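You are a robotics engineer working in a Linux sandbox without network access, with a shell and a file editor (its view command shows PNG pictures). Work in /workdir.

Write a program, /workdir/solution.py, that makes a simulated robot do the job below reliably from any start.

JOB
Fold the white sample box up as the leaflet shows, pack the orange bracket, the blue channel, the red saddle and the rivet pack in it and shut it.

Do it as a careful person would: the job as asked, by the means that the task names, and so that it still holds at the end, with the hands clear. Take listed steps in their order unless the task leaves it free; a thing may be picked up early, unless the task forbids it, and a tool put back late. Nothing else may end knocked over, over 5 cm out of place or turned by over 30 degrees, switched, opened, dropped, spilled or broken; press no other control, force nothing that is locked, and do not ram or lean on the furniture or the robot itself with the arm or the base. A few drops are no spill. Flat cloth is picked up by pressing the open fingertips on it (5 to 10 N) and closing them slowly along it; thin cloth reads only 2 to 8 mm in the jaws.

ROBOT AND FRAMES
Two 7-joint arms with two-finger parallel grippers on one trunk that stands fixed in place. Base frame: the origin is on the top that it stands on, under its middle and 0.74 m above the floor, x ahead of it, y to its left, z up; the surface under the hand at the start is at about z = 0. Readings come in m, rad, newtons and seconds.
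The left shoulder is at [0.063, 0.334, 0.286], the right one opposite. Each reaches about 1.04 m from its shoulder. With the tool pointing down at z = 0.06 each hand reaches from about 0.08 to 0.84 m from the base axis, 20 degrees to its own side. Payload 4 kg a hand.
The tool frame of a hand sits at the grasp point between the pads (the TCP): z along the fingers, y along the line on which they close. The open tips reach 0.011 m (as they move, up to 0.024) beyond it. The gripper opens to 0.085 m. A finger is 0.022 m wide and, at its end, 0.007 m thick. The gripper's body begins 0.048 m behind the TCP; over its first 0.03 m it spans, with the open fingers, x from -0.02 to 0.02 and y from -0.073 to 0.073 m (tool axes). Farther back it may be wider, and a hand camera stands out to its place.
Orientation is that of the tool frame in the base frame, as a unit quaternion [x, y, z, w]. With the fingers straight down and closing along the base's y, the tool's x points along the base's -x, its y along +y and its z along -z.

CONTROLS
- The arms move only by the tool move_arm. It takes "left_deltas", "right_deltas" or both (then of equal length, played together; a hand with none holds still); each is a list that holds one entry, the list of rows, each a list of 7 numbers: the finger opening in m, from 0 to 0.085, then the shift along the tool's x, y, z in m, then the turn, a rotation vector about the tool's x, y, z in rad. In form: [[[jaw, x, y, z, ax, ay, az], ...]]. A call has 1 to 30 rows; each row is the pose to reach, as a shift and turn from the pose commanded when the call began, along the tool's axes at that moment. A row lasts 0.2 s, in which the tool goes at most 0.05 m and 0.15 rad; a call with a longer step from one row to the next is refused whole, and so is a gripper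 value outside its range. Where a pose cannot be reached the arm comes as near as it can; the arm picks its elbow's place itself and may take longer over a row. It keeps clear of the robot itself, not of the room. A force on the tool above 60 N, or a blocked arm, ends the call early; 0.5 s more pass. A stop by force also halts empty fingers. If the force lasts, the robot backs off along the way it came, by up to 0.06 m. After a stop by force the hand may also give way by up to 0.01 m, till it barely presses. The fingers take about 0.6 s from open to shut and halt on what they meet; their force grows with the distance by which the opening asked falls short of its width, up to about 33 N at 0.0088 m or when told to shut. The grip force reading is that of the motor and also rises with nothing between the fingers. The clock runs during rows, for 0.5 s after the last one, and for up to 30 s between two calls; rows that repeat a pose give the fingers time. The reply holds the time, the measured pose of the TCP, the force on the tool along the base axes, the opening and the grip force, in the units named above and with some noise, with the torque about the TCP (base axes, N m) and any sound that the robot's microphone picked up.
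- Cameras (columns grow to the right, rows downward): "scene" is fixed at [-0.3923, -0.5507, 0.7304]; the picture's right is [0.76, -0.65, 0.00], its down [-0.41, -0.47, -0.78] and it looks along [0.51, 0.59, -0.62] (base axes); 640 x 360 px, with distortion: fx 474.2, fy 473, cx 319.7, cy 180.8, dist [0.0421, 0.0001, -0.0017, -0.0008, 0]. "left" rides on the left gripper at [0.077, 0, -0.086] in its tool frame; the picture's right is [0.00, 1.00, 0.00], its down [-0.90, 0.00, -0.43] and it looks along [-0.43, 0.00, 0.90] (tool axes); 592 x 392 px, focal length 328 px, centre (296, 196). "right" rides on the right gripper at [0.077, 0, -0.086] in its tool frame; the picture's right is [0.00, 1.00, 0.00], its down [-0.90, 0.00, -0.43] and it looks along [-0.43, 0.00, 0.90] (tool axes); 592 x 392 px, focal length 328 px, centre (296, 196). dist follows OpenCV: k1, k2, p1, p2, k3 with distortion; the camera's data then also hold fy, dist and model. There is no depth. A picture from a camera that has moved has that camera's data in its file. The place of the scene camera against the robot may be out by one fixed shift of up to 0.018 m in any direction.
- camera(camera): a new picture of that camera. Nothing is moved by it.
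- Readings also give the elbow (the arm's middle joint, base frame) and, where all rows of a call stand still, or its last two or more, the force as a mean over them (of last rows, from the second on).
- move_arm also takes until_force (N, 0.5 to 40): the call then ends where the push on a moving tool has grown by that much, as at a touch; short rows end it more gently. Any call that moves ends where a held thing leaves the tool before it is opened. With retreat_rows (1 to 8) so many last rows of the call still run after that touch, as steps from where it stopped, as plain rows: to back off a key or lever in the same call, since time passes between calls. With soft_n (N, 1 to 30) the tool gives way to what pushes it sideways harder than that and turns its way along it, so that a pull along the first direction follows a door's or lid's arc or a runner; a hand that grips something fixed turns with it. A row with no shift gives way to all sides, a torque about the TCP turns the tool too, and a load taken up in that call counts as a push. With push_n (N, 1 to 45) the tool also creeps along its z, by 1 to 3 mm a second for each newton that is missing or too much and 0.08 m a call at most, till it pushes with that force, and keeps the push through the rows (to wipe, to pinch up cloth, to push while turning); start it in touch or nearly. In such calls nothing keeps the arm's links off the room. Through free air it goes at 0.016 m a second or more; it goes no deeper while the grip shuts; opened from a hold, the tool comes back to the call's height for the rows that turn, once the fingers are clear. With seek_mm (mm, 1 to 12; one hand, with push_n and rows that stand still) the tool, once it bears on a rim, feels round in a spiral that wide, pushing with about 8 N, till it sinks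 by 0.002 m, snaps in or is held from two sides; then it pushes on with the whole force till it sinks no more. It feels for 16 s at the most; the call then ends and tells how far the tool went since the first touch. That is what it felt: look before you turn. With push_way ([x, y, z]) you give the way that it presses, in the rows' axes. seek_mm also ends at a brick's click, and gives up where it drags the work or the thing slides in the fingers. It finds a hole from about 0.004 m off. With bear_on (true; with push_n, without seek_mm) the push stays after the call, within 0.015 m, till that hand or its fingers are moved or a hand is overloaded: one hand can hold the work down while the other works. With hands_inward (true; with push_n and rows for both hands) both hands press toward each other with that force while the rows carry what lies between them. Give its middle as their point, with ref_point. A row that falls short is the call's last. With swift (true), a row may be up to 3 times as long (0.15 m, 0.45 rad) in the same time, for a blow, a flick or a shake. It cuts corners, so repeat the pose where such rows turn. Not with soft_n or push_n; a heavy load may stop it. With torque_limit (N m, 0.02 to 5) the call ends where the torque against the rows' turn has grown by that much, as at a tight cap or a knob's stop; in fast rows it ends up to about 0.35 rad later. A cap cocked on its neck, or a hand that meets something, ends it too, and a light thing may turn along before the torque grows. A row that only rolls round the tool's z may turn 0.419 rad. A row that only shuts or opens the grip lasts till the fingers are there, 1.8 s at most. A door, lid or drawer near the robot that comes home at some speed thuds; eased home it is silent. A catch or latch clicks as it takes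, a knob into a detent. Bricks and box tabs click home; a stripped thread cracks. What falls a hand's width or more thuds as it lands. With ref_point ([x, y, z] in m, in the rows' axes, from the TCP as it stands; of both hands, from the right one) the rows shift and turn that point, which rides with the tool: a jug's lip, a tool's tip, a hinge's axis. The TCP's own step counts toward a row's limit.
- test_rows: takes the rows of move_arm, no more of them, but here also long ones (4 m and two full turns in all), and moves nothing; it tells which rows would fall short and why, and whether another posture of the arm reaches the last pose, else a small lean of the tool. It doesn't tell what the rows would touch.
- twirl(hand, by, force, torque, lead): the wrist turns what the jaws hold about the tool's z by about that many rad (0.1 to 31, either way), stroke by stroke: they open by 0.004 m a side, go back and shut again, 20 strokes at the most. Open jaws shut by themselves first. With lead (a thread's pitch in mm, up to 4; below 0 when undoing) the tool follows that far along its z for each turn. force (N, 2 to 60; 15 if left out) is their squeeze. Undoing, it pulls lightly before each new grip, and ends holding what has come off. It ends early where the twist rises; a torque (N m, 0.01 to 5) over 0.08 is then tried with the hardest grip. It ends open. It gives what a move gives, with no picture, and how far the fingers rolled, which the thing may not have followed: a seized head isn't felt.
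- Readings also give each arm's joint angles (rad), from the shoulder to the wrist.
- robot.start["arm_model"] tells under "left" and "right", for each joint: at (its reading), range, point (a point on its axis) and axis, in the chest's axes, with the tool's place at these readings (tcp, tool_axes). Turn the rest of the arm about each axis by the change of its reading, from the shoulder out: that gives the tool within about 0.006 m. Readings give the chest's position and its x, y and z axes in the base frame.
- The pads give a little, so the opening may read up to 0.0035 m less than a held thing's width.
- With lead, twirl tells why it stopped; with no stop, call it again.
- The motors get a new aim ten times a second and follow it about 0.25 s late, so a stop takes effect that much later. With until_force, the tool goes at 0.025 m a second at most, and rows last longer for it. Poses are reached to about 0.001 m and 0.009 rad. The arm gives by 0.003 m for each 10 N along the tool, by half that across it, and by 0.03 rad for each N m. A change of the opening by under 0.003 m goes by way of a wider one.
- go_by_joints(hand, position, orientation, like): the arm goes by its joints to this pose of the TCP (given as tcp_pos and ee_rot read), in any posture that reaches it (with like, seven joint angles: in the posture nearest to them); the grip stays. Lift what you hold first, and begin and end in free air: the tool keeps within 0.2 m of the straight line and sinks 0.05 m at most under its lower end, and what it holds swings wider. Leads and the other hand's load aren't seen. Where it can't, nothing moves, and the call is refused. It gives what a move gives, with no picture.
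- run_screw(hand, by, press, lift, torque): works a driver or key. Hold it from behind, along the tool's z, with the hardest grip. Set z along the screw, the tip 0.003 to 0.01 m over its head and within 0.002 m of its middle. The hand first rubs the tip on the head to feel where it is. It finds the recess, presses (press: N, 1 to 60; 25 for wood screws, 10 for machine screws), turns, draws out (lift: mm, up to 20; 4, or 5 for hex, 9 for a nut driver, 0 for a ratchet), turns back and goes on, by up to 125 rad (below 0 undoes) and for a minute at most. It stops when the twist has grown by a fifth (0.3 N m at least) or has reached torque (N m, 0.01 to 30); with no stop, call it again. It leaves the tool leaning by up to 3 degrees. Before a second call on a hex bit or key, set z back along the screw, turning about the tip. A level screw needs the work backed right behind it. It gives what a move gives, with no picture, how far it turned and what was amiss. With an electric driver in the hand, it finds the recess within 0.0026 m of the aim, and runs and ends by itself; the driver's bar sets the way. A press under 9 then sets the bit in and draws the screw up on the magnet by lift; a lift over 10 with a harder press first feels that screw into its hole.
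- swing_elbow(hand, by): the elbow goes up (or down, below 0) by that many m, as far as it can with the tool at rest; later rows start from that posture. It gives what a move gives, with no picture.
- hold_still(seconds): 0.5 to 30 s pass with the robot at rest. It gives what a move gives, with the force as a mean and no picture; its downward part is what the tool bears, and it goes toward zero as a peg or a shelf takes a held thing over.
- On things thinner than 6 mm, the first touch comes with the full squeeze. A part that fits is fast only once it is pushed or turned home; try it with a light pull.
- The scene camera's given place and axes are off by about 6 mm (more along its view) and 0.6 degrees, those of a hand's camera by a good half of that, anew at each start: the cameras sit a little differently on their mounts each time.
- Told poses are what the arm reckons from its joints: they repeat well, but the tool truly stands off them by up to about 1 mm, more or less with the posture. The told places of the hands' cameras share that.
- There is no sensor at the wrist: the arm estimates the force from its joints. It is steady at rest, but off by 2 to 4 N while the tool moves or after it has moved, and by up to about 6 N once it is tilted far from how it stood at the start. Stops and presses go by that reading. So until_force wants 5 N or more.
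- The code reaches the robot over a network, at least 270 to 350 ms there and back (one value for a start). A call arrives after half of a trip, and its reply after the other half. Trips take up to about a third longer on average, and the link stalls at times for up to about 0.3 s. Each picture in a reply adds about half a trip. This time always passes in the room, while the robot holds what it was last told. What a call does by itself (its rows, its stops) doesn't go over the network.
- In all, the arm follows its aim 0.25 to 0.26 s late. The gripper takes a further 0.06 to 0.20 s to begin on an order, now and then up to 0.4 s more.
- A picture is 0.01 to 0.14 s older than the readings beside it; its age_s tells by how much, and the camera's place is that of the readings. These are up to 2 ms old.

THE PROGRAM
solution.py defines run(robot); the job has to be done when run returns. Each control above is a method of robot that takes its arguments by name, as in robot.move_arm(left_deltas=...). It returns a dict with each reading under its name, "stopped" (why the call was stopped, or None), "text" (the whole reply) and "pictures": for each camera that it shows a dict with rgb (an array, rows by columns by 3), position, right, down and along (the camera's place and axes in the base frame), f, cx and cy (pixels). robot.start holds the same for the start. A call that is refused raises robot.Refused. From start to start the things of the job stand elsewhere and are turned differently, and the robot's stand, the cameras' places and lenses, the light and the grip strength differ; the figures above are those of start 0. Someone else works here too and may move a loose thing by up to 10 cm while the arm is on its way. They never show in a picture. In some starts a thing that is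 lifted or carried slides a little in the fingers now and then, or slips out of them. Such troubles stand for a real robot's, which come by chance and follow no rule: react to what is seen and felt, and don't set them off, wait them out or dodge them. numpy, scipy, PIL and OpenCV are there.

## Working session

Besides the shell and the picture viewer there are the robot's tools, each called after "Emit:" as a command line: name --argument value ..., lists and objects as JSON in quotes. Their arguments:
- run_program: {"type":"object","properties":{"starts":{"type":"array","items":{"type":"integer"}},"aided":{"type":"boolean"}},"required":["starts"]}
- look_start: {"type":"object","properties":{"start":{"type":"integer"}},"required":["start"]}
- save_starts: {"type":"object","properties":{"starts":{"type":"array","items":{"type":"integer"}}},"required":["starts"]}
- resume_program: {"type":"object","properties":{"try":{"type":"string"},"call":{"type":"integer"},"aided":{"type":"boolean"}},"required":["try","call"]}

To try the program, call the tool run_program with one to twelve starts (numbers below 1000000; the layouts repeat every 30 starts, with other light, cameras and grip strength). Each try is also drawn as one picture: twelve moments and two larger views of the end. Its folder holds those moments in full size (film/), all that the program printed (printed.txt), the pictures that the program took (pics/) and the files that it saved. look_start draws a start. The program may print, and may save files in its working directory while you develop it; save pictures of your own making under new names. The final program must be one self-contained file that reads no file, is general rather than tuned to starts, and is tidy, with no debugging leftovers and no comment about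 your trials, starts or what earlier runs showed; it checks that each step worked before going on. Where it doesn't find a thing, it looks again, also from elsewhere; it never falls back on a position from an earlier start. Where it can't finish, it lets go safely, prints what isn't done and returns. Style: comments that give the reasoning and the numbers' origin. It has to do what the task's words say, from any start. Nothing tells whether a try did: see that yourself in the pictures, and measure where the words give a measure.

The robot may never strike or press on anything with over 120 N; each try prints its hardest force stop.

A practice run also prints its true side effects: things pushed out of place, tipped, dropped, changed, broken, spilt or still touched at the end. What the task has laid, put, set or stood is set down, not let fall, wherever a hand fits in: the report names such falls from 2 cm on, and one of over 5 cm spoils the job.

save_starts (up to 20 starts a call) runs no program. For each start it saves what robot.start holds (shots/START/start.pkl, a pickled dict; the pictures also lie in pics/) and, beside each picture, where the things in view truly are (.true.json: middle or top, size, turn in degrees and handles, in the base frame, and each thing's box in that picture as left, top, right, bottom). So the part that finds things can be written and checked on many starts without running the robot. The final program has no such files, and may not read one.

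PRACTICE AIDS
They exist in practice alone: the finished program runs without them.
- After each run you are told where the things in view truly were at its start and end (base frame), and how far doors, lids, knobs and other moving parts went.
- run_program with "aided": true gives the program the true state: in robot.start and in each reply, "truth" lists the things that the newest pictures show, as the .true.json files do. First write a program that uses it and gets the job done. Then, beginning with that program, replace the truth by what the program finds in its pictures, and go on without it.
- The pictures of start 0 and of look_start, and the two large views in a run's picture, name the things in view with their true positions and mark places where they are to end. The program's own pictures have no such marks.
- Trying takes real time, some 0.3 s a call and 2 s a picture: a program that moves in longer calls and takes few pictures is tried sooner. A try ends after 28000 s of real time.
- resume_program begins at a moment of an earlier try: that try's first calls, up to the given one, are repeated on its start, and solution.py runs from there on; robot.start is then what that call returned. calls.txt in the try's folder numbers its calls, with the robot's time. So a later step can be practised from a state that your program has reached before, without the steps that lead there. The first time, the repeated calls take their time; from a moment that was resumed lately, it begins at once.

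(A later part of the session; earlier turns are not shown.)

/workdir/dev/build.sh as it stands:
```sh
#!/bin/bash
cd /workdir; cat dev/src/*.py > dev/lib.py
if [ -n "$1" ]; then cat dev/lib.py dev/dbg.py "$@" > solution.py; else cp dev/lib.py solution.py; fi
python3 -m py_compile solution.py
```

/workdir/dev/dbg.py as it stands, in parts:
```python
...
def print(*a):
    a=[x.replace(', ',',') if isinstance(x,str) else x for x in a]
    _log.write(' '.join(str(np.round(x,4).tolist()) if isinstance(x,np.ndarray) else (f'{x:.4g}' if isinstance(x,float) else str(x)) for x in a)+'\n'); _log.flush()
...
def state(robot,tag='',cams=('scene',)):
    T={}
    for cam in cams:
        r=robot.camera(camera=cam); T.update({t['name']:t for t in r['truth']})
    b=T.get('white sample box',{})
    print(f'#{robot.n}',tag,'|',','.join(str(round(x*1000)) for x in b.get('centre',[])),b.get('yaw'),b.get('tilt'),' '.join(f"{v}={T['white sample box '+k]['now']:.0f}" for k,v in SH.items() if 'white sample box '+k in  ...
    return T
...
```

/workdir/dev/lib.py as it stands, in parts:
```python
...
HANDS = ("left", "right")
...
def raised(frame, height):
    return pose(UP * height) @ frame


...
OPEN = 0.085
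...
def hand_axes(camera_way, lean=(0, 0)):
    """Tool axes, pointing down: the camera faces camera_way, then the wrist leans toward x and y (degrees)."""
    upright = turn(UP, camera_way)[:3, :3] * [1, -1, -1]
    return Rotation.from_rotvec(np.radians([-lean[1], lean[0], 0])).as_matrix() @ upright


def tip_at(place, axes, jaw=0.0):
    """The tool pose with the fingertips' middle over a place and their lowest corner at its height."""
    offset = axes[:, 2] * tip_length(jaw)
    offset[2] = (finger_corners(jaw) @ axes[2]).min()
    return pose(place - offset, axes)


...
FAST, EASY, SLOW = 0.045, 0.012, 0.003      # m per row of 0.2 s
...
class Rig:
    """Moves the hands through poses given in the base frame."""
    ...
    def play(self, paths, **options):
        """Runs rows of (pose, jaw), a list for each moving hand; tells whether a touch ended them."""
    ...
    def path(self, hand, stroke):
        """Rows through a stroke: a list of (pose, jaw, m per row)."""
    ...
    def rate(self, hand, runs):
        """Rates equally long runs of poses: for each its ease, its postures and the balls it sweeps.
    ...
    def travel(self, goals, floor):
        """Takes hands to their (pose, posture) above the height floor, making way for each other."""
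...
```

View /workdir/v/lay.png

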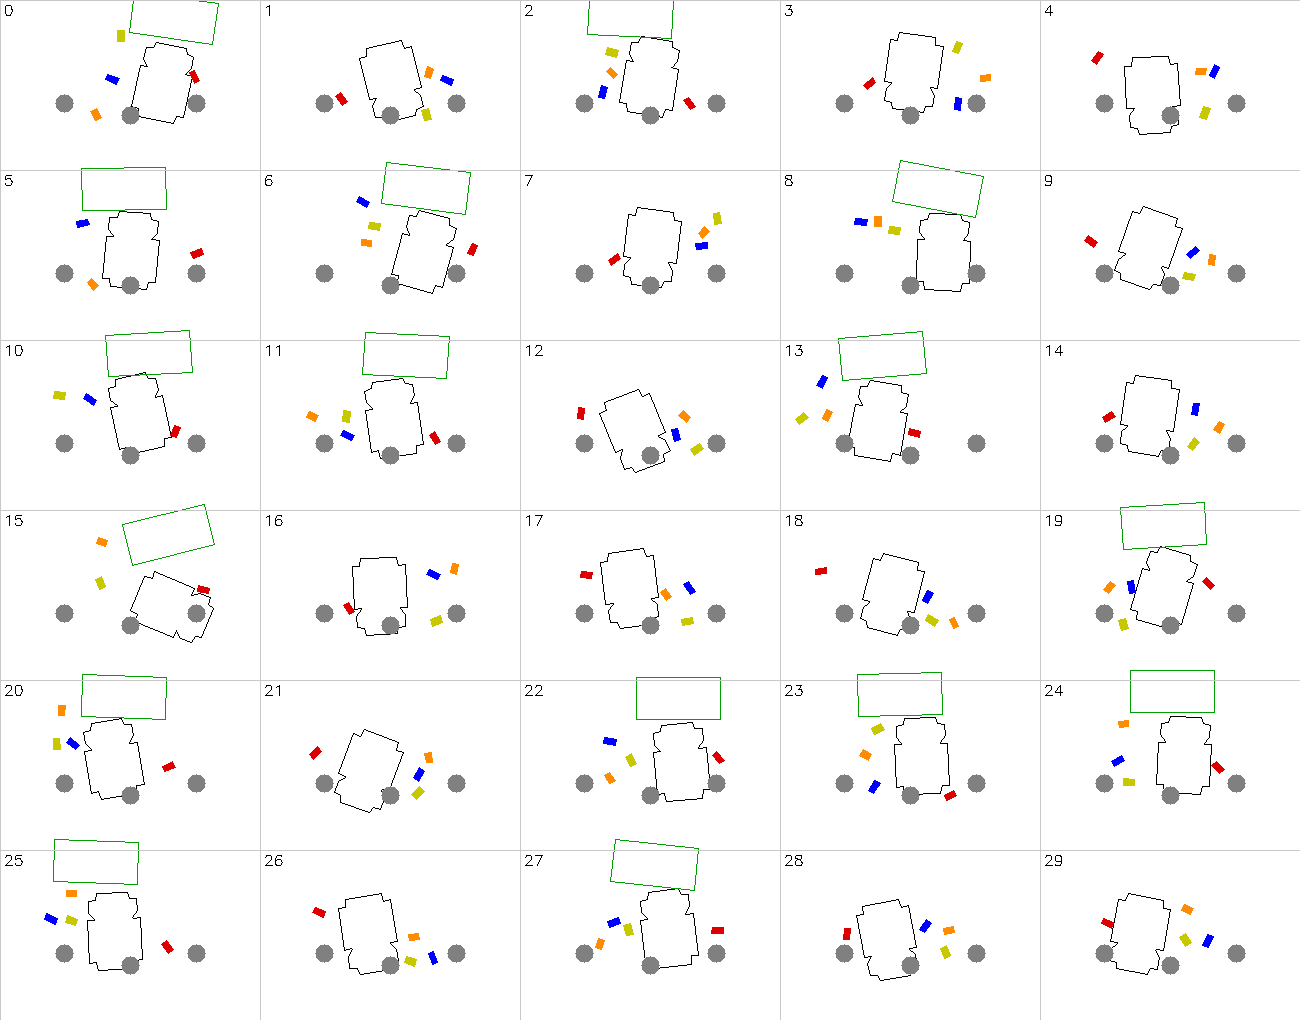

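```bash
cd /workdir && for r in 035 039 040; do echo "=== $r"; d=$(ls -d runs/${r}_*); awk '/^def test/{p=1} p' $d/solution.py | cut -c1-260; grep -v -E "^   press" $d/log.txt | sed 's/ w=0.0 / /' | cut -c1-170 | tail -22; done
```

```text
=== 035
def test(robot):
    g=Rig(robot); B=true_box(state(robot)); h='right'
    for k in ('left back ear','right back ear'): SH.pop(k)
    do_push(g,robot,B,h,[(45,95,12),(45,72,12),(42,59,12),(30,59,12),(15,62,8),(0,63,4),(-15,60,0),(-25,52,0),(-33,40.5,0),(-35,30,0),(-33,19,-4),(-25,14,-4),(-18,12,-4),(-10,12,-2),(-9,6,0),(-9,0,0),(-9,-8,0),(-9,-8,8),(-18,0,0),(-30,9,0)],14)
#1  | 255,-23,1 82 0 LS=86 LF=86 RF=90 LB=90 RB=91 FW=39 WT=4 IW=37
solo right [1.0, 1.0] [0.51, -0.42]
#6 (-9,6,0) e=[-6.5,0.9,2.3] F=[-9.9,0.4,7.6] | 261,-24,1 82 0 LS=88 RS=88 LF=90 RF=90 FW=91 WT=49 IW=125
#8 (-9,0,0) e=[-5.1,0.8,3.2] F=[-8.2,1.0,9.9] | 261,-24,1 82 0 LS=89 RS=89 LF=90 RF=90 FW=91 WT=54 IW=122
#10 (-9,-8,0) e=[-5.1,0.8,10.3] F=[-11.0,-1.6,25.8] | 261,-24,1 82 0 LS=89 RS=89 LF=90 RF=90 FW=91 WT=56 IW=121
#12 (-9,-8,8) e=[-9.9,1.3,11.8] F=[-19.3,-1.9,30.9] | 261,-24,1 82 0 LS=89 RS=89 LF=89 RF=89 FW=89 WT=61 IW=110
#14 (-18,0,0) e=[-0.3,0.2,2.5] F=[0.1,-1.1,8.3] | 261,-24,1 82 0 LS=89 RS=88 LF=90 RF=90 FW=90 WT=55 IW=114
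#16 (-30,9,0) e=[-0.7,-0.1,0.4] F=[-0.1,-0.4,-1.2] | 261,-24,1 82 0 LS=88 RS=88 LF=89 RF=89 FW=85 WT=44 IW=101
=== 039
def test(robot):
    g=Rig(robot); B=true_box(state(robot)); h='right'; o='left'
    for k in ('left back ear','right back ear'): SH.pop(k)
    F=B@crease(-59,0,180)
    print(np.linalg.inv(F)@g.tool(h))
    g.move(h,[(raised(g.aim[h],-0.007),0,SLOW)])
    leave(g,[o]); brief(robot,g,'holder off',h)
    opts=[[(tip_at(MM*np.array([-3,y,z]),hand_axes(c,(lx,ly))),0,2*SLOW) for z in (52,28)] for y in (78,) for c in (0,45,90) for lx,ly in ((0,30),(15,30),(25,25))]
    i=solo(g,o,F,opts,0.1)
    g.move(o,placed(F,opts[i])); brief(robot,g,'top',o,[o])
    ax=(np.linalg.inv(F)@g.aim[h])[:3,:3]; c=0 if ax[0,0]>0 else 180
    for x in (-20,-15,-10,-6):
        g.move(h,placed(F,[across(c,x,8,0,-10)])); brief(robot,g,f'push {x}',h,[o])
    g.move(h,placed(F,[across(c,-40,12,0,-10)])); brief(robot,g,f'back',h,[o])
    leave(g,[o]); brief(robot,g,f'free',h,[o,h])
#1  | 261,-24,1 82 0 LS=89 RS=88 LB=90 RB=91 FW=90 WT=55 IW=114
[[1.0, 0.0075, -0.0041, -0.024], [0.0075, -1.0, 0.0017, 0.0013], [-0.0041, -0.0017, -1.0, 0.0267], [0.0, 0.0, 0.0, 1.0]]
#4 holder off e=[-0.1,0.1,6.8] F=[-0.5,-4.3,21.5] | 261,-24,2 82 0 LS=89 RS=88 FW=90 WT=55 IW=114
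solo left [1.0, 1.0, 1.0, 1.0, 1.0, 1.0, 1.0, 1.0, 1.0] [0.25, 0.29, 0.19, 0.23, 0.28, 0.3, 0.23, 0.28, 0.29]
#7 top e=[3.7,-1.1,7.3] F=[4.8,0.1,15.6] | 261,-24,2 82 0 LS=88 RS=87 RF=90 FW=91 WT=53 IW=116
#9 push -20 e=[-0.8,-0.5,-3.5] F=[-1.4,1.4,-2.7] | 265,-27,2 85 0 LS=88 RS=87 RF=90 FW=91 WT=51 IW=117
#11 push -15 e=[-0.5,-0.3,-2.8] F=[-2.5,-1.0,-0.8] | 269,-30,2 88 0 LS=88 RS=87 RF=90 FW=91 WT=52 IW=118
#13 push -10 e=[-0.9,0.2,-2.6] F=[-2.9,0.5,-0.3] | 274,-34,2 92 0 LS=88 RS=87 RF=90 FW=91 WT=52 IW=118
#15 push -6 e=[-0.6,0.3,-2.6] F=[-3.0,1.1,-1.4] | 277,-36,2 95 0 LS=88 RS=87 FW=91 WT=53 IW=119
#17 back e=[0.4,-0.3,-2.5] F=[1.9,0.9,0.6] | 277,-36,2 95 0 LS=88 RS=87 FW=91 WT=46 IW=71
#20 free e=[0.4,-0.5,-2.9] F=[1.1,0.1,0.3] | 262,-36,2 97 0 LS=86 RS=85 RF=90 FW=52 WT=32 IW=71
=== 040
def test(robot):
    g=Rig(robot); B=true_box(state(robot)); h='right'; o='left'
    for k in ('left back ear','right back ear'): SH.pop(k)
    F=B@crease(-59,0,180)
    g.aim[h]=raised(g.aim[h],-0.0025)
    g.move(h,[(raised(g.aim[h],-0.007),0,SLOW)])
    leave(g,[o])
    opts=[[across(90,-6,z,j,0,62+(z-12)*np.tan(np.radians(l)),ly=l) for z,j in ((55,36),(14,36))] for l in (22,)]
    i=solo(g,o,F,opts,0.1)
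    g.move(o,placed(F,opts[i])); brief(robot,g,'astride',o,[o])
    for x,j in ((-5,16),(-3.5,10),(-3.5,7)):
        g.move(o,placed(F,[across(90,x,14,j,0,63,ly=22)]*2)); brief(robot,g,f'pinch {j}',o,[o])
    ax=(np.linalg.inv(F)@g.aim[h])[:3,:3]; c=0 if ax[0,0]>0 else 180
    g.move(h,placed(F,[across(c,-26,12,0),across(c,-30,55,0,y=-25),across(c,-10,55,0,y=-25)])); brief(robot,g,f'above',h,[o])
    for z in (42,38,34,30,26,22):
        g.move(h,placed(F,[across(c,-10,z,0,y=-25)])); brief(robot,g,f'top {z}',h,[o])
    leave(g,[h]); g.grip(o,0.036); leave(g,[o]); brief(robot,g,f'free',h,[o,h])
#1  | 261,-24,1 82 0 LS=89 RS=88 LB=90 RB=91 FW=90 WT=55 IW=114
solo left [1.0] [0.04]
   [4 go_by_joints] the left forearm leant on something,up to 20 N
#6 astride e=[0.1,0.2,0.1] F=[-0.4,-0.3,-0.3] w=0.0363 | 261,-24,2 82 0 LS=88 RS=88 RF=90 FW=90 WT=55 IW=115
#8 pinch 16 e=[0.0,-0.1,0.3] F=[-0.6,0.1,-0.6] w=0.0165 | 261,-24,2 82 0 LS=88 RS=88 RF=90 FW=90 WT=55 IW=115
#10 pinch 10 e=[0.0,0.1,0.4] F=[-0.1,-0.2,-0.6] w=0.0108 | 261,-24,2 82 0 LS=88 RS=88 RF=90 FW=91 WT=54 IW=121
#12 pinch 7 e=[0.4,0.1,0.3] F=[0.9,0.0,-0.5] w=0.0099 | 261,-24,2 82 0 LS=89 RS=88 RF=90 FW=91 WT=57 IW=121
#14 above e=[-0.4,0.3,-0.1] F=[0.1,0.1,0.3] | 261,-24,2 82 1 LS=89 RS=88 RF=90 FW=91 WT=59 IW=120
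#16 top 42 e=[0.2,0.4,2.5] F=[-1.1,0.3,7.6] | 261,-24,2 82 1 LS=89 RS=88 RF=90 FW=91 WT=59 IW=120
#18 top 38 e=[0.0,0.4,6.3] F=[-0.4,-2.2,14.9] | 261,-24,2 82 1 LS=89 RS=88 RF=90 FW=91 WT=60 IW=120
#20 top 34 e=[0.3,0.5,10.0] F=[-2.4,-4.3,25.3] | 261,-23,2 82 1 LS=89 RS=88 RF=90 FW=91 WT=60 IW=119
#22 top 30 e=[0.2,0.5,13.6] F=[-2.2,-4.4,33.0] | 261,-23,2 82 1 LS=89 RS=88 RF=90 FW=90 WT=67 IW=113
   [23 move_arm] heard: click,click
#24 top 26 e=[-0.2,0.7,15.8] F=[-6.0,-4.6,38.8] | 261,-23,2 82 1 LS=89 RS=88 RF=90 FW=90 WT=82 IW=99
#26 top 22 e=[-0.3,0.9,19.4] F=[-6.2,-6.6,47.7] | 261,-23,2 82 1 LS=89 RS=89 RF=90 FW=90 WT=87 IW=93
#31 free e=[-0.3,-0.4,0.2] F=[0.8,-0.4,-1.2] | 261,-24,2 82 0 LS=89 RS=89 RF=90 FW=89 WT=86 IW=93
```

```bash
cd /workdir && grep -v -E "^   press" runs/030_start3/log.txt | sed 's/ w=0.0 / /' | cut -c1-150 | head -44; echo; grep -v -E "^   press" runs/034_start3/log.txt | sed 's/ w=0.0 / /' | cut -c1-160 | head -20
```

```text
#1  | 255,-21,2 82 0 LS=81 RS=84 LF=86 RF=-13 LB=-18
pair (np.float64(0.4869858319270337), 'right', np.int64(26)) [-0.3138, -0.2831, -0.9063]
#8 ear over 160 2 e=[0.0,0.4,0.6] F=[-0.3,1.0,-0.1] | 255,-21,2 82 0 LS=84 RS=84 LF=86 RF=-13 LB=157 RB=-13
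#12 ear done | 256,-21,2 82 0 LS=86 RS=84 LF=86 RF=-13 LB=90 RB=-13
pair (np.float64(0.951951801776886), 'left', np.int64(21)) [-0.3042, 0.4863, -0.8192]
#19 ear over 160 2 e=[-0.2,0.4,-0.4] F=[0.1,-1.2,0.7] | 256,-21,2 82 0 LS=86 RS=82 LF=87 RF=-13 LB=90 RB=158
#23 ear done | 256,-21,2 82 0 LS=86 RS=82 LF=86 LB=90 RB=91
pair (np.float64(1.0), 'left', np.int64(2)) [0.4224, 0.0149, -0.9063]
#30 ear over 158 2 e=[0.3,-0.2,0.1] F=[0.0,-0.1,0.0] | 256,-22,1 82 0 LS=86 RS=82 LF=86 RF=156 LB=90 RB=91
#34 ear done | 255,-23,2 82 0 LS=86 RS=85 LF=86 RF=90 LB=90 RB=91
pair (np.float64(0.5729604363441467), 'right', np.int64(0)) [0.4844, 0.3071, -0.8192]
   edge 82.95 [5.2531, 0.0094, 1.2636] [10.0, -2.6, -0.5]
#42 bite e=[4.4,-0.5,2.6] F=[7.6,-1.4,2.3] | 255,-23,1 82 0 LS=86 LF=86 RF=90 FW=38 WT=12 IW=10
#46 90 e=[0.6,-0.3,0.3] F=[3.3,-0.7,-0.8] | 255,-23,1 82 0 LS=86 RS=85 LF=89 RF=90 FW=86 WT=6 IW=5
#48 rest e=[0.2,-0.1,0.8] F=[1.3,-0.4,-1.2] | 255,-23,1 82 0 LS=86 RS=85 LF=86 FW=47 WT=1 IW=1
solo right [1.0, 0.98] [1.0, 0.77]
#51 crimp e=[1.5,-0.0,2.5] F=[5.0,-0.3,6.0] w=0.0033 | 255,-23,1 82 0 LS=86 LF=86 RF=90 FW=14 WT=14 IW=73
#53 rest e=[-0.2,-0.3,-0.2] F=[0.8,-0.1,-0.3] w=0.03 | 255,-23,1 82 0 LS=86 LF=86 RF=90 FW=39 WT=4 IW=37
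solo right [1.0, 1.0] [0.75, -0.1]
#57 (-13,51,4) e=[-0.4,-0.6,-0.3] F=[1.6,-1.1,-0.6] | 255,-23,1 82 0 LS=85 LF=86 RF=90 FW=38 WT=4 IW=37
#59 (-21,42,0) e=[0.1,-0.4,0.1] F=[1.9,-0.9,-1.1] | 255,-23,1 82 0 LS=85 LF=86 RF=90 FW=38 WT=4 IW=37
#61 (-25,33,0) e=[-0.2,0.0,0.2] F=[2.5,-0.6,0.1] | 255,-23,1 82 0 LS=85 LF=86 RF=90 FW=38 WT=4 IW=37
#63 (-27,26,0) e=[-0.1,0.0,-0.3] F=[0.7,0.6,0.8] | 255,-23,1 82 0 LS=85 LF=86 RF=90 FW=38 WT=4 IW=37
#65 (-26,18,0) e=[0.6,-0.0,-0.0] F=[-1.0,0.6,0.1] | 255,-23,1 82 0 LS=85 RS=85 LF=86 RF=90 FW=38 WT=4 IW=37
#67 (-23,11,0) e=[0.6,-0.2,0.2] F=[-0.3,-1.2,1.6] | 256,-23,1 82 0 LS=85 RS=85 LF=86 RF=90 FW=38 WT=4 IW=37
#69 (-19,8,0) e=[-0.1,0.1,0.2] F=[0.5,-0.3,1.0] | 256,-23,1 82 0 LS=85 LF=86 RF=90 FW=38 WT=4 IW=37
#71 (-14,8,0) e=[0.1,-0.1,0.2] F=[0.7,0.4,0.2] | 256,-23,1 82 0 LS=85 LF=86 RF=90 FW=38 WT=4 IW=37
#73 (-9,8,0) e=[0.0,0.1,0.4] F=[0.4,0.2,-0.6] | 256,-23,1 82 0 LS=85 LF=86 RF=90 FW=38 WT=4 IW=37

#1  | 255,-23,1 82 0 LS=86 LF=86 RF=90 LB=90 RB=91 FW=39 WT=4 IW=37
solo right [1.0, 1.0] [0.05, -0.68]
#5 (-33,40.5,0) e=[0.3,0.3,1.9] F=[3.2,1.4,4.5] | 255,-23,1 82 0 LS=85 LF=88 RF=90 FW=83 WT=13 IW=96
#7 (-35,30,0) e=[-0.5,0.1,1.7] F=[0.8,0.1,5.5] | 255,-23,1 82 0 LS=85 LF=89 RF=90 FW=89 WT=13 IW=113
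#9 (-33,19,-4) e=[-1.5,-0.1,1.2] F=[-1.1,1.6,3.0] | 255,-23,1 82 0 LS=86 RS=86 LF=90 RF=90 FW=90 WT=13 IW=129
#11 (-25,12,-8) e=[-4.5,0.6,2.9] F=[-6.4,-0.5,8.1] | 256,-23,1 82 0 LS=86 RS=86 LF=90 RF=90 FW=91 WT=24 IW=130
#13 (-18,9,-10) e=[-5.8,0.8,2.3] F=[-9.3,0.7,8.1] | 257,-23,1 82 0 LS=87 RS=87 LF=90 RF=90 FW=91 WT=38 IW=127
#15 (-14,8,-10) e=[-6.0,1.0,1.3] F=[-11.1,1.2,5.9] | 257,-23,1 82 0 LS=88 RS=88 LF=90 RF=90 FW=91 WT=47 IW=125
#17 (-10,7,-10) e=[-6.3,0.8,1.0] F=[-11.0,1.5,6.4] | 258,-23,1 82 0 LS=88 RS=88 LF=90 RF=90 FW=91 WT=55 IW=123
#19 (-30,9,-10) e=[-0.1,-0.2,0.1] F=[0.5,0.9,1.2] | 258,-23,1 82 0 LS=88 RS=88 LF=89 RF=89 FW=88 WT=40 IW=112
```

```bash
cd /workdir
cat > dev/t.py <<'EOF'
def test(robot):
    g=Rig(robot)
    V=lambda h,x,z,l:tip_at(np.array([x,0.15*np.sign(g.arms[h].shoulder[1]),z]),hand_axes(0,(l,0)))
    goals={}
    for h in HANDS:
        e,q,b=g.rate(h,[[V(h,0.27,0.42,0),V(h,0.40,0.45,-28)]]); print(h,e,q[0].round(2)); goals[h]=(V(h,0.40,0.45,-28),q[0,1])
    g.play({h:g.path(h,[(raised(g.aim[h],0.42-g.aim[h][2,3]),OPEN,FAST)]) for h in HANDS})
    g.travel(goals,0.3)
    state(robot,'far',('left','right','scene'))
    g.play({h:g.path(h,[(V(h,0.27,0.42,0),OPEN,FAST)]) for h in HANDS})
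    state(robot,'near',('left','right'))
EOF
dev/build.sh dev/t0.py dev/t.py
```

```text
(no output)
```

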